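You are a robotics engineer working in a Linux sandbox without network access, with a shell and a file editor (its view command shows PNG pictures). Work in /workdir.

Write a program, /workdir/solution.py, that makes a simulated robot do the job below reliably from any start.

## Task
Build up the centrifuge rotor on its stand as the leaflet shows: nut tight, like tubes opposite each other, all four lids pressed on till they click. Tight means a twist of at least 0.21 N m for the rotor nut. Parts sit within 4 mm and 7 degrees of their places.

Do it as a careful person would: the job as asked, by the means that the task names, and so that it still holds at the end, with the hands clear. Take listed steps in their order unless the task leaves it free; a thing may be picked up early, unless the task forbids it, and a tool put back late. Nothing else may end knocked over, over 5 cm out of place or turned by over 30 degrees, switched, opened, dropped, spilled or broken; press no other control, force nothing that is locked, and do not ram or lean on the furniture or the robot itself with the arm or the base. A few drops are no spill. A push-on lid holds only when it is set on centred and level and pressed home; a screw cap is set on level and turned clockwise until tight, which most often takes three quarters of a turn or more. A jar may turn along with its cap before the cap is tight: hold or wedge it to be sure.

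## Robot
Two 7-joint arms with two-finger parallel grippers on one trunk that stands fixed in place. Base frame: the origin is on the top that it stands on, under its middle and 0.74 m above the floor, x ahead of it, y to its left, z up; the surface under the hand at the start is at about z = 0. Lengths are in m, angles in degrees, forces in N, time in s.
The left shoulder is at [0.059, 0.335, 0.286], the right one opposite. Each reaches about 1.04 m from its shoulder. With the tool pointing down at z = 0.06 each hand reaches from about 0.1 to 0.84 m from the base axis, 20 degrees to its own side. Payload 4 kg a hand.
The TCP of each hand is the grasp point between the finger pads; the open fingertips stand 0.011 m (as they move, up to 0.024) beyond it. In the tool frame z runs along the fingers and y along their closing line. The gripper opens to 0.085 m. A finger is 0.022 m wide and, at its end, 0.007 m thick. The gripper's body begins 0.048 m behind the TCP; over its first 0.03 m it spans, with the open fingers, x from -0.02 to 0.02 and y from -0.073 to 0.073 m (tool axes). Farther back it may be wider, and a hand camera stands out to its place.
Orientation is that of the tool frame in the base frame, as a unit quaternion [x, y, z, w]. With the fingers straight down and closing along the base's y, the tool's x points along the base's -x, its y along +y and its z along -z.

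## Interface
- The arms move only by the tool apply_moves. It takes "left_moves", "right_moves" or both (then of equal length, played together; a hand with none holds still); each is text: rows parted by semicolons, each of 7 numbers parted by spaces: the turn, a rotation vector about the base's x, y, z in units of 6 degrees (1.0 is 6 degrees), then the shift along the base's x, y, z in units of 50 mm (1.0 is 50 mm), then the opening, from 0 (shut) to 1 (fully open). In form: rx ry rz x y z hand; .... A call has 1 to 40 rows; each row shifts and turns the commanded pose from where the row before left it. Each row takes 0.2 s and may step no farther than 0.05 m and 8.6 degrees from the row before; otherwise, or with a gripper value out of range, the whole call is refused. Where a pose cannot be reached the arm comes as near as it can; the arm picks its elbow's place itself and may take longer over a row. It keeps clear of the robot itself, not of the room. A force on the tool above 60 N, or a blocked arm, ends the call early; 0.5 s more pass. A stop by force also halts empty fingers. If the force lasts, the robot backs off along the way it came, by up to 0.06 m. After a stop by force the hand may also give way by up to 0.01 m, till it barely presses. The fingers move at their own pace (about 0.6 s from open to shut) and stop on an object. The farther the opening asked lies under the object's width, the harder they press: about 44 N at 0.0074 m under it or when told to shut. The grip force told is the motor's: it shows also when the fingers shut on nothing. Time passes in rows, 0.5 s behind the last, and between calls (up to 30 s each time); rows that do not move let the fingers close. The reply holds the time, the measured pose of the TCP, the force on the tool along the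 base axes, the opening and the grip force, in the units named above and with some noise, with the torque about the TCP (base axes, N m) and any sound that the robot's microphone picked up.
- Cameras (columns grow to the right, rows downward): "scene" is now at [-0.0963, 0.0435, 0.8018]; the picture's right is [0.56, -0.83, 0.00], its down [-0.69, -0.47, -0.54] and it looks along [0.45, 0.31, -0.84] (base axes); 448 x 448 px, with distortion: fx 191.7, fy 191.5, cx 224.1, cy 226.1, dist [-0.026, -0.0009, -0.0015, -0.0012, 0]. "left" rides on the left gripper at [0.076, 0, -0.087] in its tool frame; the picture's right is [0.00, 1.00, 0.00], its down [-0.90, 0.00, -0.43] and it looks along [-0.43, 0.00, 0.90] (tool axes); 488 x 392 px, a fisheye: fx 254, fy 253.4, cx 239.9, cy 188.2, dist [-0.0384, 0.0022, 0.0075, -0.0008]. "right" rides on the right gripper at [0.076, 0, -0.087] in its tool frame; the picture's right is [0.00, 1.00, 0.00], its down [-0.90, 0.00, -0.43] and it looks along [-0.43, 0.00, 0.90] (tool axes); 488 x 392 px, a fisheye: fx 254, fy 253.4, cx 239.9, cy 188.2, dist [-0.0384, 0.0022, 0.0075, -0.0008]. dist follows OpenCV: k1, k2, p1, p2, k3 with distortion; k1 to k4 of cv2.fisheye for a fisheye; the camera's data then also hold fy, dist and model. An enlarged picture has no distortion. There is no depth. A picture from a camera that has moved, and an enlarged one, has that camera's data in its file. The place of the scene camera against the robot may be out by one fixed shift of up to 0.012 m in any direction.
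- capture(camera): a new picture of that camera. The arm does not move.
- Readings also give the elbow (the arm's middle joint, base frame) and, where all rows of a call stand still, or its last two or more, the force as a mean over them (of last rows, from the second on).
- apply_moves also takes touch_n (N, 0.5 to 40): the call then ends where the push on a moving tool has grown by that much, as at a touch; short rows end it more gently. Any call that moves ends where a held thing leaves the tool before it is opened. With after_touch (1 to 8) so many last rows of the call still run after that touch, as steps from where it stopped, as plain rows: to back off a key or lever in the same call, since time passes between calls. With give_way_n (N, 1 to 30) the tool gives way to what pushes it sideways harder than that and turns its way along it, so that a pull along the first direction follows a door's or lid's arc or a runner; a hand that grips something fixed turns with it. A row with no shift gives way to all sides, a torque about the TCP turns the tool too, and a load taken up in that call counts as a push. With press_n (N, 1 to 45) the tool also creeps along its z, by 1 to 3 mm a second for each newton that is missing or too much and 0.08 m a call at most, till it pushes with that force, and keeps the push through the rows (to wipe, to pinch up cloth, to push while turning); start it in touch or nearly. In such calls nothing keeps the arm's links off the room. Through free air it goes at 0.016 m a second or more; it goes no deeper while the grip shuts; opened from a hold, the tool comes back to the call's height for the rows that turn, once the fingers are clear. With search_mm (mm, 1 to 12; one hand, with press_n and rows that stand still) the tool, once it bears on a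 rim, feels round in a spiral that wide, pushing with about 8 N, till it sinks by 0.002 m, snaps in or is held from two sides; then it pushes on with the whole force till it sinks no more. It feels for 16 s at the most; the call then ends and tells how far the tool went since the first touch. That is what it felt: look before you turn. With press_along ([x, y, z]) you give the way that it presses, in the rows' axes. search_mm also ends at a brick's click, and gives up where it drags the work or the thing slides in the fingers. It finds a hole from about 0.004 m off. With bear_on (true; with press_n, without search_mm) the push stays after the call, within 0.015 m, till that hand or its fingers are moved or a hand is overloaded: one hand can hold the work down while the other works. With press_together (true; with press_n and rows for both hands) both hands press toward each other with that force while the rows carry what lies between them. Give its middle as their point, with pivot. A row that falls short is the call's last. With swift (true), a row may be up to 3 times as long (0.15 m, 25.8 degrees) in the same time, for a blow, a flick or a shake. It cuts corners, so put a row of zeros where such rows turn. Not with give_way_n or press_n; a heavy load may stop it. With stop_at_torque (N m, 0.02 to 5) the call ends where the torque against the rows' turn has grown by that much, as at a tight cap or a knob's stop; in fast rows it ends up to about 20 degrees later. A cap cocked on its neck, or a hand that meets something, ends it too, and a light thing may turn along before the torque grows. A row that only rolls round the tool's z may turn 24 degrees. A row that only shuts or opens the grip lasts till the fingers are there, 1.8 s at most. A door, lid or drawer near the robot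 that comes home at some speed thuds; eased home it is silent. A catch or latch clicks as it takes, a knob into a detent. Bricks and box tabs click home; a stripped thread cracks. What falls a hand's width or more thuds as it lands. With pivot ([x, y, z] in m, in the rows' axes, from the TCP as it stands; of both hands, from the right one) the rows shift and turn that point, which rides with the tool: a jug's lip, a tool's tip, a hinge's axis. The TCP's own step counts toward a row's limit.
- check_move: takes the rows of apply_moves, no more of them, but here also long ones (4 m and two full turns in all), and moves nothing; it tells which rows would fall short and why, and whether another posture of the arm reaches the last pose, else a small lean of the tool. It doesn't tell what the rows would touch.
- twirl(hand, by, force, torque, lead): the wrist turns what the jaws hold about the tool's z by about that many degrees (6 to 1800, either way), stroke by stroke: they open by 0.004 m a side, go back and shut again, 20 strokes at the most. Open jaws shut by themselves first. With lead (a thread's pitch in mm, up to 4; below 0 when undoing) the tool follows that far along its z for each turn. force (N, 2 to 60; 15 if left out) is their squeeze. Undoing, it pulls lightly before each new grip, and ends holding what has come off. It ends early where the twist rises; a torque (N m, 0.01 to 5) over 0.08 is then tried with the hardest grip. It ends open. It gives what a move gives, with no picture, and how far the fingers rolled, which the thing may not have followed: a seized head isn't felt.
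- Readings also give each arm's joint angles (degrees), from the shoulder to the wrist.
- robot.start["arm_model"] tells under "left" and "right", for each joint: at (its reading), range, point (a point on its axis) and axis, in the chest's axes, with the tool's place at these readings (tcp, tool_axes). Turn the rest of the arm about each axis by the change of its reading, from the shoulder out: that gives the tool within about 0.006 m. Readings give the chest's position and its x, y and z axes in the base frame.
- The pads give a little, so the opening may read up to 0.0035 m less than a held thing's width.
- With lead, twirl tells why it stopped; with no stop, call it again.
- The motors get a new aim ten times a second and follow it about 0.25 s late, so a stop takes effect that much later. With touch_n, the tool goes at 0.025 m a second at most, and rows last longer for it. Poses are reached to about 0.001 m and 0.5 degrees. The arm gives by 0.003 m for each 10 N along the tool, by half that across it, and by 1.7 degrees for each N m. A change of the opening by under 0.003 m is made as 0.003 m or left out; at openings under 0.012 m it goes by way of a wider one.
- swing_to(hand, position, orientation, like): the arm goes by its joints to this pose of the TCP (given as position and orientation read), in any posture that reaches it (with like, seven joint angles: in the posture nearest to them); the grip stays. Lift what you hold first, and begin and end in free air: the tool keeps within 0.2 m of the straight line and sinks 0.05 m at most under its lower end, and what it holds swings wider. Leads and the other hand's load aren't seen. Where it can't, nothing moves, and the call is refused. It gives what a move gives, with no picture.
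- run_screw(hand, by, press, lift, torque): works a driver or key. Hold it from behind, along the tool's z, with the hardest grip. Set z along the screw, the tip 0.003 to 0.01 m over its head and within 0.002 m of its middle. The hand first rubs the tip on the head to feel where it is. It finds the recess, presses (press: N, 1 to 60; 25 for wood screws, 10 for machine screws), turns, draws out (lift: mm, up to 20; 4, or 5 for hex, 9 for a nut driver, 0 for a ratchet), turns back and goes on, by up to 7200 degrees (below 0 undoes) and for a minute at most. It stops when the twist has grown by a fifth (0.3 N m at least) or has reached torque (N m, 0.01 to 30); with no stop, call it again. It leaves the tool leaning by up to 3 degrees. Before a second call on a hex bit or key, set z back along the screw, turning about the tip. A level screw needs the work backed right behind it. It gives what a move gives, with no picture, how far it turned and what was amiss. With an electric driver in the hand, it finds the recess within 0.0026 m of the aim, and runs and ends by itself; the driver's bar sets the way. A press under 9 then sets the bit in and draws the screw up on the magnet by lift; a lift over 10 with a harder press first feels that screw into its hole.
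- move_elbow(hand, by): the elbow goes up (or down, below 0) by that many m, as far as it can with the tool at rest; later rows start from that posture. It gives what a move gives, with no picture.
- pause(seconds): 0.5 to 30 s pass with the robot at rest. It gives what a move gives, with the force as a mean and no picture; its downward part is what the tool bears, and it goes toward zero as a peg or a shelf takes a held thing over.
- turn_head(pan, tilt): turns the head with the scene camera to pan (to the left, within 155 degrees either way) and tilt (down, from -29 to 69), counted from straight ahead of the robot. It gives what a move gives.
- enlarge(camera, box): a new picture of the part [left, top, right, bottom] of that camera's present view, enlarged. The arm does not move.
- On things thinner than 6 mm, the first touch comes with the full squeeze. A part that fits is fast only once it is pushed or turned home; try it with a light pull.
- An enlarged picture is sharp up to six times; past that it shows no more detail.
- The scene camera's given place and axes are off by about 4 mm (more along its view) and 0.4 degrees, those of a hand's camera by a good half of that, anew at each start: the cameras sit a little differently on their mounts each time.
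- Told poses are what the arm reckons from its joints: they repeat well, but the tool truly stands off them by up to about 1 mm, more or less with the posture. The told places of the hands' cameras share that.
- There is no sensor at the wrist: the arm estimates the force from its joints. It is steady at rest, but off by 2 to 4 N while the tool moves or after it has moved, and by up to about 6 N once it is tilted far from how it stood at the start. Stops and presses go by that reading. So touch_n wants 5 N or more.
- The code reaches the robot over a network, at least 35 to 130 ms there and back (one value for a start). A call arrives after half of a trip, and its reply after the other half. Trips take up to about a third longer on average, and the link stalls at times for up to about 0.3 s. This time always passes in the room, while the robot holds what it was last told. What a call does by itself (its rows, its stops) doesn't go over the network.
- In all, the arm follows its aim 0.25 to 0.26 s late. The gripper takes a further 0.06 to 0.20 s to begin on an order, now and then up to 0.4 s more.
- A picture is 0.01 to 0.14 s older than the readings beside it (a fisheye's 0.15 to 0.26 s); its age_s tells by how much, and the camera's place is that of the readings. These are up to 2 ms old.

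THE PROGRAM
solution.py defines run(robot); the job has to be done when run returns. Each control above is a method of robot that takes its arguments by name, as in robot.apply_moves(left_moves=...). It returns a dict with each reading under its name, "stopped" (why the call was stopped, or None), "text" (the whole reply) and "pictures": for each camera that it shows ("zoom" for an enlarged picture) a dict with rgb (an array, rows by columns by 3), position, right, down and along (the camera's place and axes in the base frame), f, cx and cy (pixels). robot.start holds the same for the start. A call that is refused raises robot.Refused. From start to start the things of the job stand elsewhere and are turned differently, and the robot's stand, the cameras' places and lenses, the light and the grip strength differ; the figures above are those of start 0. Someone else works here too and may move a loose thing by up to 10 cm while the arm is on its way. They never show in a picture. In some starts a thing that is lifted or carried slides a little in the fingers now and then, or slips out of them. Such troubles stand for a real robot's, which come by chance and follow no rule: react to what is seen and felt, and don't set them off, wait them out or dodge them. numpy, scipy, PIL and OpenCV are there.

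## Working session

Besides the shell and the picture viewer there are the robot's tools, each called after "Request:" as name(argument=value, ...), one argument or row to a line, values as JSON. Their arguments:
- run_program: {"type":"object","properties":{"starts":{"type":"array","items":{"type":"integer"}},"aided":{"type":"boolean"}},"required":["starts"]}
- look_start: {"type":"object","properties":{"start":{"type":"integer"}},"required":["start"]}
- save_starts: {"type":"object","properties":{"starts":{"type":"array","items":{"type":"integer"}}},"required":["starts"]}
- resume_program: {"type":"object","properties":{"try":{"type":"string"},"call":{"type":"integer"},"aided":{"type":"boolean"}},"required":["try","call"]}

Start 0 reads:
t: 0.0
left_position: [0.4584, 0.5866, 0.2956]
left_orientation: [0.0, 1.0, 0.0, 0.0]
left_wrist_force: [0.0, 0.1, 0.0]
left_torque: [0.02, 0.0, -0.01]
left_width: 0.0851
left_grasp_force: 0.0
left_joint angles: [-11.4, 25.0, 33.8, 79.9, -13.9, 79.2, -134.8]
left_elbow: [0.2359, 0.3719, 0.666]
right_position: [0.376, 0.0033, 0.3777]
right_orientation: [0.001, 1.0, 0.001, -0.001]
right_wrist_force: [0.0, -0.1, 0.1]
right_torque: [0.01, 0.01, 0.0]
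right_width: 0.0851
right_grasp_force: 0.0
right_joint angles: [47.1, 20.1, 1.4, 68.7, -0.6, 91.3, 134.1]
right_elbow: [0.163, -0.227, 0.6809]
chest position: [0.0002, 0.0001, 0.2858]
chest axes: [[1.0, 0.0, 0.0], [0.0, 1.0, 0.0], [0.0, 0.0, 1.0]]
head pan, tilt: [34.3, 57.1]
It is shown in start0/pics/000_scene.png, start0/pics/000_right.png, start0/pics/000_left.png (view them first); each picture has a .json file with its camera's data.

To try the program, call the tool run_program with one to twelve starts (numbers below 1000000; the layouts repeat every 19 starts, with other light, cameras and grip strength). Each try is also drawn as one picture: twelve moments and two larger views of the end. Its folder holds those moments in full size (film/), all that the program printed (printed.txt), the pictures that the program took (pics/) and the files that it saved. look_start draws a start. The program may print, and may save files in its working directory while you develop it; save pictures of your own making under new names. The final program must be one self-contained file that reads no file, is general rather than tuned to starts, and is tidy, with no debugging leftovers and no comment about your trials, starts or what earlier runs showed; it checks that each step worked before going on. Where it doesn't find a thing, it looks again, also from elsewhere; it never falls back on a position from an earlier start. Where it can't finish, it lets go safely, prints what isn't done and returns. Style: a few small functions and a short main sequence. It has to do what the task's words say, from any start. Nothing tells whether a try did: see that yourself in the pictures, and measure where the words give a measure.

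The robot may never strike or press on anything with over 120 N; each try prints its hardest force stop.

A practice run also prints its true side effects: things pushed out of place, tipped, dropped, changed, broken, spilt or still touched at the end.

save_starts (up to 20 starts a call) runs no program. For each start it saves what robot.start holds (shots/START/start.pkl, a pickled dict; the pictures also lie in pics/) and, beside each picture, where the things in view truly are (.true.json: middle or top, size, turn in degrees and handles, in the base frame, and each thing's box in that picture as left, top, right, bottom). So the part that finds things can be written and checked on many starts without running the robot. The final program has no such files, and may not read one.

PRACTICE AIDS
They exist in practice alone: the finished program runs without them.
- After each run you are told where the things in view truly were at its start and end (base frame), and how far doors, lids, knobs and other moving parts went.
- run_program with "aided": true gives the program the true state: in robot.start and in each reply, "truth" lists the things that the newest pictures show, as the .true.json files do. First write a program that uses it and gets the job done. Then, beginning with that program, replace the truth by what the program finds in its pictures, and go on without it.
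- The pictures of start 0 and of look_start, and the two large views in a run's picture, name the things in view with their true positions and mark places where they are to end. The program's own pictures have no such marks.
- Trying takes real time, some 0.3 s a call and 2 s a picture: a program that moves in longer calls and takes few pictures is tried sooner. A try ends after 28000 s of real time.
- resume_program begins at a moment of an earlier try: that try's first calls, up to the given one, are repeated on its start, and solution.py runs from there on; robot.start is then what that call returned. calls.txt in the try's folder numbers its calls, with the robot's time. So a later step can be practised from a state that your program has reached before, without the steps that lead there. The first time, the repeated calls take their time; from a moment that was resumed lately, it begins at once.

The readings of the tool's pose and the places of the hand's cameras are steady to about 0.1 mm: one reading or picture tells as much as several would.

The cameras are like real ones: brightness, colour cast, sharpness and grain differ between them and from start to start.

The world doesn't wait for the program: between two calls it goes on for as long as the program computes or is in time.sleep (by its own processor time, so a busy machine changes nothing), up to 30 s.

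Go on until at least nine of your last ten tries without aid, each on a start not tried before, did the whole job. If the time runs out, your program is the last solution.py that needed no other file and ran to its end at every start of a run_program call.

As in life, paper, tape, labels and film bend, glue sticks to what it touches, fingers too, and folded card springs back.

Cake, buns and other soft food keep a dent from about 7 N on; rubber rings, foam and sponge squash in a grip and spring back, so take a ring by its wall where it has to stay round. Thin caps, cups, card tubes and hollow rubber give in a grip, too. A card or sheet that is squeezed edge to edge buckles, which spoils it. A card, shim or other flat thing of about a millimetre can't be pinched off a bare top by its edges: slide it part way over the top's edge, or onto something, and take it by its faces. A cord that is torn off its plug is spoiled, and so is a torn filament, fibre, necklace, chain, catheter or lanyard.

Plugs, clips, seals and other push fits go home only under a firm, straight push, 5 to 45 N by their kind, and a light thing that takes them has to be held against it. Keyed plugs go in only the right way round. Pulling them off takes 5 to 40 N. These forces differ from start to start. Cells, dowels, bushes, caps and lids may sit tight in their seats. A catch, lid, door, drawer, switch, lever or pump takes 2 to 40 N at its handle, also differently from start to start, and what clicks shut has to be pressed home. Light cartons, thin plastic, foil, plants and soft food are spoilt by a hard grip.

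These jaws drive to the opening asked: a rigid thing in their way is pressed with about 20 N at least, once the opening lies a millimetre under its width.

```bash
cd /workdir; ls -laR . | head -50; cat start0/pics/*.json; nproc; free -g; python3 -V; pip list 2>/dev/null
```

```text
.:
total 16
drwxr-xr-x  4 agent agent 4096 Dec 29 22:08 .
drwxr-xr-x 22 root  root  4096 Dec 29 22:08 ..
drwxr-xr-x  2 agent agent 4096 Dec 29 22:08 pics
drwxr-xr-x  3 agent agent 4096 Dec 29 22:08 start0

./pics:
total 8
drwxr-xr-x 2 agent agent 4096 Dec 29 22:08 .
drwxr-xr-x 4 agent agent 4096 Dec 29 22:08 ..

./start0:
total 12
drwxr-xr-x 3 agent agent 4096 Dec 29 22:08 .
drwxr-xr-x 4 agent agent 4096 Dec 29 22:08 ..
drwxr-xr-x 2 agent agent 4096 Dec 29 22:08 pics

./start0/pics:
total 968
drwxr-xr-x 2 agent agent   4096 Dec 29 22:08 .
drwxr-xr-x 3 agent agent   4096 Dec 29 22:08 ..
-rw-r--r-- 1 agent agent    271 Jan  1  1970 000_left.json
-rw-r--r-- 1 agent agent 275730 Jan  1  1970 000_left.png
-rw-r--r-- 1 agent agent    272 Jan  1  1970 000_right.json
-rw-r--r-- 1 agent agent 337285 Jan  1  1970 000_right.png
-rw-r--r-- 1 agent agent    279 Jan  1  1970 000_scene.json
-rw-r--r-- 1 agent agent 351306 Jan  1  1970 000_scene.png
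{"position": [0.3831, 0.5866, 0.3824], "right": [0.0007, 1.0, 0.0008], "down": [0.9027, -0.001, 0.4302], "along": [0.4302, 0.0003, -0.9027], "f": 254.0, "cx": 239.9, "cy": 188.2, "fy": 253.4, "dist": [-0.0384, 0.0022, 0.0075, -0.0008], "model": "fisheye", "age_s": 0.201}{"position": [0.3004, 0.0036, 0.4653], "right": [0.0019, 1.0, 0.0018], "down": [0.9039, -0.0025, 0.4277], "along": [0.4277, 0.0008, -0.9039], "f": 254.0, "cx": 239.9, "cy": 188.2, "fy": 253.4, "dist": [-0.0384, 0.0022, 0.0075, -0.0008], "model": "fisheye", "age_s": 0.243}{"position": [-0.0963, 0.0435, 0.8018], "right": [0.5634, -0.8262, 0.0], "down": [-0.6933, -0.4728, -0.5439], "along": [0.4493, 0.3065, -0.8392], "f": 191.7, "cx": 224.1, "cy": 226.1, "fy": 191.5, "dist": [-0.026, -0.0009, -0.0015, -0.0012, 0], "model": "radial", "age_s": 0.039}2
               total        used        free      shared  buff/cache   available
Mem:               3           0           3           0           0           3
Swap:              0           0           0
Python 3.13.15
```

View /workdir/start0/pics/000_scene.png

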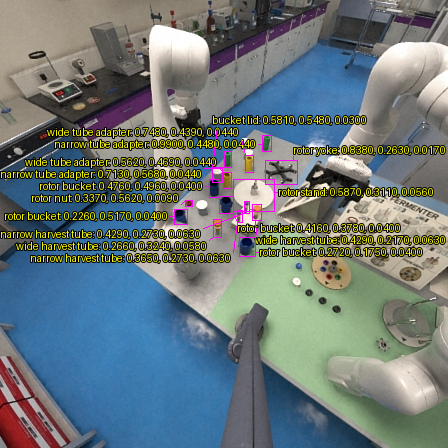

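View /workdir/start0/pics/000_right.png

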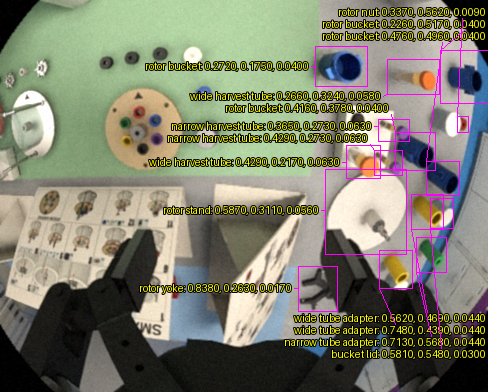

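View /workdir/start0/pics/000_left.png

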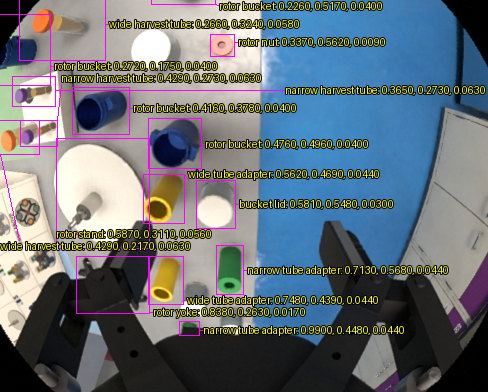

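Request:
save_starts(
  starts=[0,1,2,3,4,5,6,7,8,9,10,11,12,13,14,15,16,17,18],
)

```text
shots/0: start.pkl, pics/000_scene.true.json, pics/000_right.true.json, pics/000_left.true.json
shots/1: start.pkl, pics/000_scene.true.json, pics/000_right.true.json, pics/000_left.true.json
shots/2: start.pkl, pics/000_scene.true.json, pics/000_right.true.json, pics/000_left.true.json
shots/3: start.pkl, pics/000_scene.true.json, pics/000_right.true.json, pics/000_left.true.json
shots/4: start.pkl, pics/000_scene.true.json, pics/000_right.true.json, pics/000_left.true.json
shots/5: start.pkl, pics/000_scene.true.json, pics/000_right.true.json, pics/000_left.true.json
shots/6: start.pkl, pics/000_scene.true.json, pics/000_right.true.json, pics/000_left.true.json
shots/7: start.pkl, pics/000_scene.true.json, pics/000_right.true.json, pics/000_left.true.json
shots/8: start.pkl, pics/000_scene.true.json, pics/000_right.true.json, pics/000_left.true.json
shots/9: start.pkl, pics/000_scene.true.json, pics/000_right.true.json, pics/000_left.true.json
shots/10: start.pkl, pics/000_scene.true.json, pics/000_right.true.json, pics/000_left.true.json
shots/11: start.pkl, pics/000_scene.true.json, pics/000_right.true.json, pics/000_left.true.json
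shots/12: start.pkl, pics/000_scene.true.json, pics/000_right.true.json, pics/000_left.true.json
shots/13: start.pkl, pics/000_scene.true.json, pics/000_right.true.json, pics/000_left.true.json
shots/14: start.pkl, pics/000_scene.true.json, pics/000_right.true.json, pics/000_left.true.json
shots/15: start.pkl, pics/000_scene.true.json, pics/000_right.true.json, pics/000_left.true.json
shots/16: start.pkl, pics/000_scene.true.json, pics/000_right.true.json, pics/000_left.true.json
shots/17: start.pkl, pics/000_scene.true.json, pics/000_right.true.json, pics/000_left.true.json
shots/18: start.pkl, pics/000_scene.true.json, pics/000_right.true.json, pics/000_left.true.json
```

```bash
cd /workdir; ls -R shots/0; cat shots/0/pics/000_scene.true.json; echo; python3 -c "
import pickle
s=pickle.load(open('shots/0/start.pkl','rb'))
for k,v in s.items():
    if k=='pictures':
        for c,p in v.items(): print(c,{a:(b if a!='rgb' else b.shape) for a,b in p.items()})
    else: print(k,repr(v))
"; python3 -c "
import numpy, scipy, cv2, PIL; print(numpy.__version__, scipy.__version__, cv2.__version__, PIL.__version__)"; python3 -c "import torch"; python3 -c "import sklearn"; python3 -c "import matplotlib"; which gcc g++ cc; lscpu | head -30
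```

```text
shots/0:
pics
start.pkl

shots/0/pics:
000_left.json
000_left.png
000_left.true.json
000_right.json
000_right.png
000_right.true.json
000_scene.json
000_scene.png
000_scene.true.json
{"time_s": 0.0, "things": [{"name": "rotor stand", "centre": [0.587, 0.311, 0.056], "size": [0.22, 0.22, 0.112], "yaw": -178.0, "tilt": 0, "foot_top_z": [0.0, 0.112], "box": [233, 179, 274, 211]}, {"name": "rotor yoke", "centre": [0.838, 0.263, 0.017], "size": [0.174, 0.174, 0.034], "yaw": -175.0, "tilt": 0, "foot_top_z": [0.0, 0.034], "box": [265, 160, 297, 184]}, {"name": "rotor bucket", "centre": [0.416, 0.378, 0.04], "size": [0.054, 0.069, 0.08], "yaw": 17.0, "tilt": 0, "foot_top_z": [0.0, 0.08], "box": [219, 196, 233, 213]}, {"name": "wide tube adapter", "centre": [0.562, 0.469, 0.044], "size": [0.043, 0.043, 0.088], "yaw": -102.0, "tilt": 0, "foot_top_z": [0.0, 0.088], "box": [223, 172, 231, 188]}, {"name": "wide harvest tube", "centre": [0.429, 0.217, 0.063], "size": [0.034, 0.034, 0.115], "yaw": 180.0, "tilt": 0, "foot_top_z": [0.005, 0.12], "box": [252, 204, 261, 220]}, {"name": "rotor bucket", "centre": [0.476, 0.496, 0.04], "size": [0.054, 0.069, 0.08], "yaw": 157.0, "tilt": 0, "foot_top_z": [0.0, 0.08], "box": [209, 179, 219, 197]}, {"name": "narrow tube adapter", "centre": [0.99, 0.448, 0.044], "size": [0.043, 0.043, 0.088], "yaw": 66.0, "tilt": 0, "foot_top_z": [0.0, 0.088], "box": [262, 135, 271, 151]}, {"name": "narrow harvest tube", "centre": [0.429, 0.273, 0.063], "size": [0.021, 0.021, 0.115], "yaw": 180.0, "tilt": 0, "foot_top_z": [0.005, 0.12], "box": [244, 201, 249, 213]}, {"name": "rotor bucket", "centre": [0.226, 0.517, 0.04], "size": [0.054, 0.069, 0.08], "yaw": 97.0, "tilt": 0, "foot_top_z": [0.0, 0.08], "box": [174, 209, 187, 224]}, {"name": "wide tube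 adapter", "centre": [0.748, 0.439, 0.044], "size": [0.043, 0.043, 0.088], "yaw": -115.0, "tilt": 0, "foot_top_z": [0.0, 0.088], "box": [245, 155, 253, 172]}, {"name": "wide harvest tube", "centre": [0.266, 0.324, 0.058], "size": [0.034, 0.034, 0.115], "yaw": -169.0, "tilt": 0, "foot_top_z": [0.0, 0.115], "box": [213, 219, 221, 237]}, {"name": "rotor bucket", "centre": [0.272, 0.175, 0.04], "size": [0.054, 0.069, 0.08], "yaw": -150.0, "tilt": 0, "foot_top_z": [0.0, 0.08], "box": [239, 237, 255, 256]}, {"name": "narrow tube adapter", "centre": [0.713, 0.568, 0.044], "size": [0.043, 0.043, 0.088], "yaw": -13.0, "tilt": 0, "foot_top_z": [0.0, 0.088], "box": [224, 151, 231, 167]}, {"name": "narrow harvest tube", "centre": [0.365, 0.273, 0.063], "size": [0.021, 0.021, 0.115], "yaw": 180.0, "tilt": 0, "foot_top_z": [0.005, 0.12], "box": [237, 210, 242, 222]}, {"name": "rotor nut", "centre": [0.337, 0.562, 0.009], "size": [0.032, 0.032, 0.018], "yaw": -123.0, "tilt": 0, "foot_top_z": [0.0, 0.018], "box": [185, 200, 192, 206]}, {"name": "bucket lid", "centre": [0.581, 0.548, 0.03], "size": [0.056, 0.056, 0.06], "yaw": 4.0, "tilt": 0, "foot_top_z": [0.0, 0.06], "box": [212, 168, 222, 182]}]}
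stopped None
text 't: 0.0\nleft_position: [0.4584, 0.5866, 0.2956]\nleft_orientation: [0.0, 1.0, 0.0, 0.0]\nleft_wrist_force: [0.0, 0.1, 0.0]\nleft_torque: [0.02, 0.0, -0.01]\nleft_width: 0.0851\nleft_grasp_force: 0.0\nleft_joint angles: [-11.4, 25.0, 33.8, 79.9, -13.9, 79.2, -134.8]\nleft_elbow: [0.2359, 0.3719, 0.666]\nright_position: [0.376, 0.0033, 0.3777]\nright_orientation: [0.001, 1.0, 0.001, -0.001]\nright_wrist_force: [0.0, -0.1, 0.1]\nright_torque: [0.01, 0.01, 0.0]\nright_width: 0.0851\nright_grasp_force: 0.0\nright_joint angles: [47.1, 20.1, 1.4, 68.7, -0.6, 91.3, 134.1]\nright_elbow: [0.163, -0.227, 0.6809]\nchest position: [0.0002, 0.0001, 0.2858]\nchest axes: [[1.0, 0.0, 0.0], [0.0, 1.0, 0.0], [0.0, 0.0, 1.0]]\nhead pan, tilt: [34.3, 57.1]'
t 0.0
left_position [0.4584, 0.5866, 0.2956]
left_orientation [0.0, 1.0, 0.0, 0.0]
left_wrist_force [0.0, 0.1, 0.0]
left_torque [0.02, 0.0, -0.01]
left_width 0.0851
left_grasp_force 0.0
left_joint angles [-11.4, 25.0, 33.8, 79.9, -13.9, 79.2, -134.8]
left_elbow [0.2359, 0.3719, 0.666]
right_position [0.376, 0.0033, 0.3777]
right_orientation [0.001, 1.0, 0.001, -0.001]
right_wrist_force [0.0, -0.1, 0.1]
right_torque [0.01, 0.01, 0.0]
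right_width 0.0851
right_grasp_force 0.0
right_joint angles [47.1, 20.1, 1.4, 68.7, -0.6, 91.3, 134.1]
right_elbow [0.163, -0.227, 0.6809]
chest position [0.0002, 0.0001, 0.2858]
chest axes [[1.0, 0.0, 0.0], [0.0, 1.0, 0.0], [0.0, 0.0, 1.0]]
head pan, tilt [34.3, 57.1]
scene {'position': array([-0.0963,  0.0435,  0.8018]), 'right': array([ 0.5634, -0.8262,  0.    ]), 'down': array([-0.6933, -0.4728, -0.5439]), 'along': array([ 0.4493,  0.3065, -0.8392]), 'f': 191.7, 'cx': 224.1, 'cy': 226.1, 'fy': 191.5, 'dist': array([-0.026 , -0.0009, -0.0015, -0.0012,  0.    ]), 'model': 'radial', 'age_s': 0.039, 'rgb': (448, 448, 3)}
right {'position': array([0.3004, 0.0036, 0.4653]), 'right': array([0.0019, 1.    , 0.0018]), 'down': array([ 0.9039, -0.0025,  0.4277]), 'along': array([ 4.277e-01,  8.000e-04, -9.039e-01]), 'f': 254.0, 'cx': 239.9, 'cy': 188.2, 'fy': 253.4, 'dist': array([-0.0384,  0.0022,  0.0075, -0.0008]), 'model': 'fisheye', 'age_s': 0.243, 'rgb': (392, 488, 3)}
left {'position': array([0.3831, 0.5866, 0.3824]), 'right': array([7.e-04, 1.e+00, 8.e-04]), 'down': array([ 0.9027, -0.001 ,  0.4302]), 'along': array([ 4.302e-01,  3.000e-04, -9.027e-01]), 'f': 254.0, 'cx': 239.9, 'cy': 188.2, 'fy': 253.4, 'dist': array([-0.0384,  0.0022,  0.0075, -0.0008]), 'model': 'fisheye', 'age_s': 0.201, 'rgb': (392, 488, 3)}
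arm_model {'left': {'at': [-11.38, 25.02, 33.76, 79.92, -13.86, 79.16, -134.76], 'range': [[-175.0, 175.0], [-126.0, 126.0], [-175.0, 175.0], [2.0, 145.0], [-175.0, 175.0], [-117.0, 117.0], [-175.0, 175.0]], 'point': [[0.06, 0.33, -0.1283], [0.0589, 0.3353, 0.0], [0.1449, 0.3591, 0.1907], [0.2363, 0.3721, 0.3798], [0.3847, 0.5129, 0.3392], [0.4581, 0.5866, 0.3194], [0.4583, 0.5865, 0.1519]], 'axis': [[0.0, 0.0, -1.0], [-0.1974, 0.9803, 0.0], [0.4146, 0.0835, 0.9062], [-0.6577, 0.7156, 0.235], [0.6917, 0.6974, -0.1875], [-0.71, 0.7042, -0.0002], [0.0006, 0.0003, -1.0]], 'slides': [False, False, False, False, False, False, False], 'tcp': [0.4584, 0.5866, 0.0099], 'tool_axes': [[-1.0, 0.0001, -0.0006], [0.0001, 1.0, 0.0003], [0.0006, 0.0003, -1.0]]}, 'right': {'at': [47.12, 20.15, 1.4, 68.66, -0.64, 91.25, 134.11], 'range': [[-175.0, 175.0], [-126.0, 126.0], [-175.0, 175.0], [2.0, 145.0], [-175.0, 175.0], [-117.0, 117.0], [-175.0, 175.0]], 'point': [[0.06, -0.33, -0.1283], [0.0639, -0.3337, 0.0], [0.1179, -0.2849, 0.1975], [0.1627, -0.2273, 0.395], [0.3033, -0.0735, 0.3993], [0.377, 0.0026, 0.4015], [0.3765, 0.0029, 0.2341]], 'axis': [[0.0, 0.0, 1.0], [-0.7328, 0.6804, 0.0], [-0.2344, -0.2524, -0.9388], [-0.717, 0.6971, -0.0084], [-0.6968, -0.7169, -0.0209], [-0.7171, 0.6969, 0.0027], [0.0026, -0.0013, 1.0]], 'slides': [False, False, False, False, False, False, False], 'tcp': [0.3761, 0.0031, 0.092], 'tool_axes': [[-1.0, 0.0012, 0.0026], [0.0012, 1.0, 0.0013], [-0.0026, 0.0013, -1.0]]}}
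2.3.5 1.16.1 4.12.0 12.3.0Traceback (most recent call last):
  File "<string>", line 1, in <module>
    import torch
ModuleNotFoundError: No module named 'torch'
Traceback (most recent call last):
  File "<string>", line 1, in <module>
    import sklearn
ModuleNotFoundError: No module named 'sklearn'
Traceback (most recent call last):
  File "<string>", line 1, in <module>
    import matplotlib
ModuleNotFoundError: No module named 'matplotlib'
which: no gcc in (/usr/local/sbin:/usr/local/bin:/usr/sbin:/usr/bin:/sbin:/bin)
which: no g++ in (/usr/local/sbin:/usr/local/bin:/usr/sbin:/usr/bin:/sbin:/bin)
which: no cc in (/usr/local/sbin:/usr/local/bin:/usr/sbin:/usr/bin:/sbin:/bin)
bash: lscpu: command not found
```

```bash
cd /workdir; cat > show.py <<'E'
import json,glob,pickle,sys
for s in range(19):
    st=pickle.load(open(f'shots/{s}/start.pkl','rb'))
    seen={}
    for c in ['scene','left','right']:
        for t in json.load(open(f'shots/{s}/pics/000_{c}.true.json'))['things']:
            seen[(t['name'],tuple(t['centre']))]=t
    print('START',s,'L',st['left_position'],st['left_orientation'],'R',st['right_position'],st['right_orientation'],st['head pan, tilt'],st['chest position'])
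    for k in sorted(seen):
        t=seen[k]; print('   ',t['name'],t['centre'],t['size'],t['yaw'],t['tilt'],t['foot_top_z'],{a:b for a,b in t.items() if a not in('name','centre','size','yaw','tilt','foot_top_z','box')} or '')
E
python3 show.py | head -130
```

```text
START 0 L [0.4584, 0.5866, 0.2956] [0.0, 1.0, 0.0, 0.0] R [0.376, 0.0033, 0.3777] [0.001, 1.0, 0.001, -0.001] [34.3, 57.1] [0.0002, 0.0001, 0.2858]
    bucket lid [0.581, 0.548, 0.03] [0.056, 0.056, 0.06] 4.0 0 [0.0, 0.06] 
    narrow harvest tube [0.365, 0.273, 0.063] [0.021, 0.021, 0.115] 180.0 0 [0.005, 0.12] 
    narrow harvest tube [0.429, 0.273, 0.063] [0.021, 0.021, 0.115] 180.0 0 [0.005, 0.12] 
    narrow tube adapter [0.713, 0.568, 0.044] [0.043, 0.043, 0.088] -13.0 0 [0.0, 0.088] 
    narrow tube adapter [0.99, 0.448, 0.044] [0.043, 0.043, 0.088] 66.0 0 [0.0, 0.088] 
    rotor bucket [0.226, 0.517, 0.04] [0.054, 0.069, 0.08] 97.0 0 [0.0, 0.08] 
    rotor bucket [0.272, 0.175, 0.04] [0.054, 0.069, 0.08] -150.0 0 [0.0, 0.08] 
    rotor bucket [0.416, 0.378, 0.04] [0.054, 0.069, 0.08] 17.0 0 [0.0, 0.08] 
    rotor bucket [0.476, 0.496, 0.04] [0.054, 0.069, 0.08] 157.0 0 [0.0, 0.08] 
    rotor nut [0.337, 0.562, 0.009] [0.032, 0.032, 0.018] -123.0 0 [0.0, 0.018] 
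    rotor stand [0.587, 0.311, 0.056] [0.22, 0.22, 0.112] -178.0 0 [0.0, 0.112] 
    rotor yoke [0.838, 0.263, 0.017] [0.174, 0.174, 0.034] -175.0 0 [0.0, 0.034] 
    wide harvest tube [0.266, 0.324, 0.058] [0.034, 0.034, 0.115] -169.0 0 [0.0, 0.115] 
    wide harvest tube [0.429, 0.217, 0.063] [0.034, 0.034, 0.115] 180.0 0 [0.005, 0.12] 
    wide tube adapter [0.562, 0.469, 0.044] [0.043, 0.043, 0.088] -102.0 0 [0.0, 0.088] 
    wide tube adapter [0.748, 0.439, 0.044] [0.043, 0.043, 0.088] -115.0 0 [0.0, 0.088] 
START 1 L [0.4168, 0.4301, 0.326] [-0.001, 1.0, 0.0, 0.0] R [0.3741, 0.0385, 0.333] [-0.001, 1.0, 0.0, 0.0] [32.2, 51.6] [0.0002, -0.0002, 0.2858]
    bucket lid [0.16, 0.447, 0.03] [0.056, 0.056, 0.06] 11.0 0 [0.0, 0.06] 
    narrow harvest tube [0.322, 0.23, 0.063] [0.021, 0.021, 0.115] 178.0 0 [0.005, 0.12] 
    narrow harvest tube [0.386, 0.228, 0.063] [0.021, 0.021, 0.115] 178.0 0 [0.005, 0.12] 
    narrow tube adapter [0.725, 0.384, 0.044] [0.043, 0.043, 0.088] -57.0 0 [0.0, 0.088] 
    narrow tube adapter [0.851, 0.507, 0.044] [0.043, 0.043, 0.088] 174.0 0 [0.0, 0.088] 
    rotor bucket [0.141, 0.196, 0.04] [0.054, 0.069, 0.08] 84.0 0 [0.0, 0.08] 
    rotor bucket [0.365, 0.312, 0.04] [0.054, 0.069, 0.08] -14.0 0 [0.0, 0.08] 
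    rotor bucket [0.371, 0.425, 0.04] [0.054, 0.069, 0.08] -101.0 0 [0.0, 0.08] 
    rotor bucket [0.582, 0.51, 0.04] [0.054, 0.069, 0.08] -82.0 0 [0.0, 0.08] 
    rotor nut [0.5, 0.441, 0.009] [0.032, 0.032, 0.018] 166.0 0 [0.0, 0.018] 
    rotor stand [0.541, 0.267, 0.056] [0.22, 0.22, 0.112] 180.0 0 [0.0, 0.112] 
    rotor yoke [0.782, 0.223, 0.017] [0.174, 0.174, 0.034] -177.0 0 [0.0, 0.034] 
    wide harvest tube [0.184, 0.274, 0.058] [0.034, 0.034, 0.115] -79.0 0 [0.0, 0.115] 
    wide harvest tube [0.242, 0.299, 0.058] [0.034, 0.034, 0.115] 29.0 0 [0.0, 0.115] 
    wide tube adapter [0.668, 0.524, 0.044] [0.043, 0.043, 0.088] -85.0 0 [0.0, 0.088] 
    wide tube adapter [0.774, 0.468, 0.044] [0.043, 0.043, 0.088] 33.0 0 [0.0, 0.088] 
START 2 L [0.4061, 0.5555, 0.3045] [0.0, 1.0, 0.0, 0.001] R [0.4595, 0.0194, 0.3705] [0.001, 1.0, 0.0, 0.001] [32.9, 54.1] [0.0002, 0.0001, 0.2858]
    bucket lid [0.23, 0.541, 0.03] [0.056, 0.056, 0.06] 177.0 0 [0.0, 0.06] 
    narrow harvest tube [0.319, 0.296, 0.063] [0.021, 0.021, 0.115] -164.0 0 [0.005, 0.12] 
    narrow harvest tube [0.38, 0.313, 0.063] [0.021, 0.021, 0.115] -164.0 0 [0.005, 0.12] 
    narrow tube adapter [0.612, 0.518, 0.044] [0.043, 0.043, 0.088] 78.0 0 [0.0, 0.088] 
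    narrow tube adapter [0.744, 0.509, 0.044] [0.043, 0.043, 0.088] -140.0 0 [0.0, 0.088] 
    rotor bucket [0.192, 0.336, 0.04] [0.054, 0.069, 0.08] -14.0 0 [0.0, 0.08] 
    rotor bucket [0.37, 0.437, 0.04] [0.054, 0.069, 0.08] 7.0 0 [0.0, 0.08] 
    rotor bucket [0.424, 0.554, 0.04] [0.054, 0.069, 0.08] -22.0 0 [0.0, 0.08] 
    rotor bucket [0.519, 0.558, 0.04] [0.054, 0.069, 0.08] -173.0 0 [0.0, 0.08] 
    rotor nut [0.678, 0.577, 0.009] [0.032, 0.032, 0.018] 78.0 0 [0.0, 0.018] 
    rotor stand [0.6, 0.32, 0.056] [0.22, 0.22, 0.112] 180.0 0 [0.0, 0.112] 
    rotor yoke [0.867, 0.284, 0.017] [0.174, 0.174, 0.034] -179.0 0 [0.0, 0.034] 
    wide harvest tube [0.178, 0.25, 0.058] [0.034, 0.034, 0.115] 85.0 0 [0.0, 0.115] 
    wide harvest tube [0.728, 0.168, 0.058] [0.034, 0.034, 0.115] 90.0 0 [0.0, 0.115] 
    wide tube adapter [0.766, 0.436, 0.044] [0.043, 0.043, 0.088] -87.0 0 [0.0, 0.088] 
    wide tube adapter [0.838, 0.569, 0.044] [0.043, 0.043, 0.088] -149.0 0 [0.0, 0.088] 
START 3 L [0.4249, 0.521, 0.3065] [0.0, 1.0, 0.0, 0.0] R [0.3756, 0.0108, 0.3765] [0.0, 1.0, 0.0, 0.0] [29.6, 55.3] [-0.0001, -0.0001, 0.2859]
    bucket lid [0.399, 0.546, 0.03] [0.056, 0.056, 0.06] 3.0 0 [0.0, 0.06] 
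    narrow harvest tube [0.373, 0.27, 0.063] [0.021, 0.021, 0.115] 175.0 0 [0.005, 0.12] 
    narrow harvest tube [0.437, 0.265, 0.063] [0.021, 0.021, 0.115] 175.0 0 [0.005, 0.12] 
    narrow tube adapter [0.699, 0.458, 0.044] [0.043, 0.043, 0.088] -150.0 0 [0.0, 0.088] 
    narrow tube adapter [0.729, 0.551, 0.044] [0.043, 0.043, 0.088] -8.0 0 [0.0, 0.088] 
    rotor bucket [0.162, 0.325, 0.04] [0.054, 0.069, 0.08] -179.0 0 [0.0, 0.08] 
    rotor bucket [0.236, 0.403, 0.04] [0.054, 0.069, 0.08] 0.0 0 [0.0, 0.08] 
    rotor bucket [0.32, 0.457, 0.04] [0.054, 0.069, 0.08] 99.0 0 [0.0, 0.08] 
    rotor bucket [0.509, 0.51, 0.04] [0.054, 0.069, 0.08] 4.0 0 [0.0, 0.08] 
    rotor nut [0.445, 0.466, 0.009] [0.032, 0.032, 0.018] 173.0 0 [0.0, 0.018] 
    rotor stand [0.602, 0.292, 0.056] [0.22, 0.22, 0.112] -174.0 0 [0.0, 0.112] 
    rotor yoke [0.84, 0.262, 0.017] [0.174, 0.174, 0.034] 176.0 0 [0.0, 0.034] 
    wide harvest tube [0.239, 0.33, 0.058] [0.034, 0.034, 0.115] 3.0 0 [0.0, 0.115] 
    wide harvest tube [0.441, 0.342, 0.058] [0.034, 0.034, 0.115] -68.0 0 [0.0, 0.115] 
    wide tube adapter [0.63, 0.507, 0.044] [0.043, 0.043, 0.088] -173.0 0 [0.0, 0.088] 
    wide tube adapter [0.965, 0.403, 0.044] [0.043, 0.043, 0.088] -179.0 0 [0.0, 0.088] 
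START 4 L [0.3774, 0.5207, 0.3613] [-0.001, 1.0, 0.001, 0.0] R [0.4511, 0.0884, 0.3151] [0.0, 1.0, 0.0, 0.0] [35.4, 55.3] [-0.0, -0.0002, 0.2857]
    bucket lid [0.199, 0.538, 0.03] [0.056, 0.056, 0.06] -72.0 0 [0.0, 0.06] 
    narrow harvest tube [0.357, 0.288, 0.063] [0.021, 0.021, 0.115] 180.0 0 [0.005, 0.12] 
    narrow harvest tube [0.421, 0.287, 0.063] [0.021, 0.021, 0.115] 180.0 0 [0.005, 0.12] 
    narrow tube adapter [0.61, 0.463, 0.044] [0.043, 0.043, 0.088] -20.0 0 [0.0, 0.088] 
    narrow tube adapter [0.742, 0.49, 0.044] [0.043, 0.043, 0.088] -123.0 0 [0.0, 0.088] 
    rotor bucket [0.169, 0.205, 0.04] [0.054, 0.069, 0.08] 24.0 0 [0.0, 0.08] 
    rotor bucket [0.298, 0.383, 0.04] [0.054, 0.069, 0.08] 51.0 0 [0.0, 0.08] 
    rotor bucket [0.358, 0.536, 0.04] [0.054, 0.069, 0.08] 42.0 0 [0.0, 0.08] 
    rotor bucket [0.49, 0.499, 0.04] [0.054, 0.069, 0.08] 49.0 0 [0.0, 0.08] 
    rotor nut [0.884, 0.444, 0.009] [0.032, 0.032, 0.018] -109.0 0 [0.0, 0.018] 
    rotor stand [0.59, 0.298, 0.056] [0.22, 0.22, 0.112] -89.0 0 [0.0, 0.112] 
    rotor yoke [0.829, 0.259, 0.017] [0.174, 0.174, 0.034] 99.0 0 [0.0, 0.034] 
    wide harvest tube [0.272, 0.276, 0.058] [0.034, 0.034, 0.115] -18.0 0 [0.0, 0.115] 
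    wide harvest tube [0.422, 0.416, 0.058] [0.034, 0.034, 0.115] -22.0 0 [0.0, 0.115] 
    wide tube adapter [0.819, 0.564, 0.044] [0.043, 0.043, 0.088] -26.0 0 [0.0, 0.088] 
    wide tube adapter [0.9, 0.503, 0.044] [0.043, 0.043, 0.088] 180.0 0 [0.0, 0.088] 
START 5 L [0.4258, 0.5139, 0.3624] [0.0, 1.0, 0.0, 0.001] R [0.4597, 0.0044, 0.3653] [0.0, 1.0, 0.0, 0.0] [27.9, 59.5] [0.0001, -0.0001, 0.2859]
    bucket lid [0.218, 0.278, 0.03] [0.056, 0.056, 0.06] -165.0 0 [0.0, 0.06] 
    narrow harvest tube [0.384, 0.25, 0.063] [0.021, 0.021, 0.115] 172.0 0 [0.005, 0.12] 
    narrow harvest tube [0.447, 0.241, 0.063] [0.021, 0.021, 0.115] 172.0 0 [0.005, 0.12] 
    narrow tube adapter [0.572, 0.521, 0.044] [0.043, 0.043, 0.088] 60.0 0 [0.0, 0.088] 
    narrow tube adapter [0.801, 0.435, 0.044] [0.043, 0.043, 0.088] -166.0 0 [0.0, 0.088] 
    rotor bucket [0.329, 0.412, 0.04] [0.054, 0.069, 0.08] -108.0 0 [0.0, 0.08] 
    rotor bucket [0.354, 0.559, 0.04] [0.054, 0.069, 0.08] -53.0 0 [0.0, 0.08] 
    rotor bucket [0.452, 0.456, 0.04] [0.054, 0.069, 0.08] 171.0 0 [0.0, 0.08] 
    rotor bucket [0.462, 0.55, 0.04] [0.054, 0.069, 0.08] -105.0 0 [0.0, 0.08] 
    rotor nut [0.448, 0.357, 0.009] [0.032, 0.032, 0.018] 148.0 0 [0.0, 0.018] 
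    rotor stand [0.611, 0.328, 0.056] [0.22, 0.22, 0.112] -179.0 0 [0.0, 0.112] 
    rotor yoke [0.879, 0.274, 0.017] [0.174, 0.174, 0.034] -176.0 0 [0.0, 0.034] 
    wide harvest tube [0.308, 0.259, 0.058] [0.034, 0.034, 0.115] -103.0 0 [0.0, 0.115] 
    wide harvest tube [0.308, 0.334, 0.058] [0.034, 0.034, 0.115] -177.0 0 [0.0, 0.115] 
    wide tube adapter [0.719, 0.56, 0.044] [0.043, 0.043, 0.088] 138.0 0 [0.0, 0.088] 
    wide tube adapter [0.849, 0.518, 0.044] [0.043, 0.043, 0.088] -29.0 0 [0.0, 0.088] 
START 6 L [0.5422, 0.0412, 0.2945] [0.0, 1.0, 0.0, 0.001] R [0.4746, -0.5406, 0.31] [0.0, 1.0, 0.001, -0.001] [-13.6, 57.8] [-0.0001, 0.0001, 0.2859]
    bucket lid [0.872, -0.184, 0.03] [0.056, 0.056, 0.06] 151.0 0 [0.0, 0.06] 
    narrow harvest tube [0.63, -0.052, 0.063] [0.021, 0.021, 0.115] 0.0 0 [0.005, 0.12] 
    narrow harvest tube [0.694, -0.053, 0.063] [0.021, 0.021, 0.115] 0.0 0 [0.005, 0.12] 
    narrow tube adapter [0.158, -0.274, 0.044] [0.043, 0.043, 0.088] 5.0 0 [0.0, 0.088] 
    narrow tube adapter [0.322, -0.28, 0.044] [0.043, 0.043, 0.088] 79.0 0 [0.0, 0.088] 
    rotor bucket [0.529, -0.285, 0.04] [0.054, 0.069, 0.08] 89.0 0 [0.0, 0.08] 
    rotor bucket [0.631, -0.332, 0.04] [0.054, 0.069, 0.08] 98.0 0 [0.0, 0.08] 
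    rotor bucket [0.68, -0.237, 0.04] [0.054, 0.069, 0.08] 14.0 0 [0.0, 0.08] 
    rotor bucket [0.859, -0.076, 0.04] [0.054, 0.069, 0.08] 20.0 0 [0.0, 0.08] 
    rotor nut [0.28, -0.218, 0.009] [0.032, 0.032, 0.018] 169.0 0 [0.0, 0.018] 
    rotor stand [0.455, -0.124, 0.056] [0.22, 0.22, 0.112] 0.0 0 [0.0, 0.112] 
    rotor yoke [0.226, -0.064, 0.017] [0.174, 0.174, 0.034] 85.0 0 [0.0, 0.034] 
    wide harvest tube [0.672, -0.138, 0.058] [0.034, 0.034, 0.115] 64.0 0 [0.0, 0.115] 
    wide harvest tube [0.767, -0.019, 0.058] [0.034, 0.034, 0.115] -49.0 0 [0.0, 0.115] 
    wide tube adapter [0.432, -0.324, 0.044] [0.043, 0.043, 0.088] 179.0 0 [0.0, 0.088] 
    wide tube adapter [0.519, -0.374, 0.044] [0.043, 0.043, 0.088] -177.0 0 [0.0, 0.088] 
START 7 L [0.4086, 0.5581, 0.3471] [0.0, 1.0, 0.0, 0.0] R [0.3742, 0.0384, 0.2726] [0.001, 1.0, 0.001, 0.001] [23.0, 53.3] [0.0003, 0.0001, 0.2857]
    bucket lid [0.372, 0.452, 0.03] [0.056, 0.056, 0.06] 179.0 0 [0.0, 0.06] 
    narrow harvest tube [0.376, 0.21, 0.063] [0.021, 0.021, 0.115] -178.0 0 [0.005, 0.12] 
    narrow harvest tube [0.44, 0.212, 0.063] [0.021, 0.021, 0.115] -178.0 0 [0.005, 0.12] 
    narrow tube adapter [0.685, 0.465, 0.044] [0.043, 0.043, 0.088] -55.0 0 [0.0, 0.088] 
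    narrow tube adapter [0.839, 0.463, 0.044] [0.043, 0.043, 0.088] 64.0 0 [0.0, 0.088] 
    rotor bucket [0.231, 0.314, 0.04] [0.054, 0.069, 0.08] 91.0 0 [0.0, 0.08] 
    rotor bucket [0.32, 0.308, 0.04] [0.054, 0.069, 0.08] -170.0 0 [0.0, 0.08] 
    rotor bucket [0.405, 0.371, 0.04] [0.054, 0.069, 0.08] -95.0 0 [0.0, 0.08] 
    rotor bucket [0.608, 0.382, 0.04] [0.054, 0.069, 0.08] -100.0 0 [0.0, 0.08] 
    rotor nut [0.251, 0.382, 0.009] [0.032, 0.032, 0.018] -76.0 0 [0.0, 0.018] Traceback (most recent call last):
  File "/workdir/show.py", line 10, in <module>
    t=seen[k]; print('   ',t['name'],t['centre'],t['size'],t['yaw'],t['tilt'],t['foot_top_z'],{a:b for a,b in t.items() if a not in('name','centre','size','yaw','tilt','foot_top_z','box')} or '')
               ~~~~~^^^^^^^^^^^^^^^^^^^^^^^^^^^^^^^^^^^^^^^^^^^^^^^^^^^^^^^^^^^^^^^^^^^^^^^^^^^^^^^^^^^^^^^^^^^^^^^^^^^^^^^^^^^^^^^^^^^^^^^^^^^^^^^^^^^^^^^^^^^^^^^^^^^^^^^^^^^^^^^^^^^^^^^^^^^^^^^
BrokenPipeError: [Errno 32] Broken pipe
```

```bash
cd /workdir; python3 -c "
from PIL import Image
for part,rg in enumerate([range(0,9),range(9,19)]):
    W=Image.new('RGB',(448*4,448*3))
    for i,s in enumerate(rg):
        W.paste(Image.open(f'shots/{s}/pics/000_scene.png'),(448*(i%4),448*(i//4)))
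    W.save(f'pics/all{part}.png')
"
```

```text
(no output)
```

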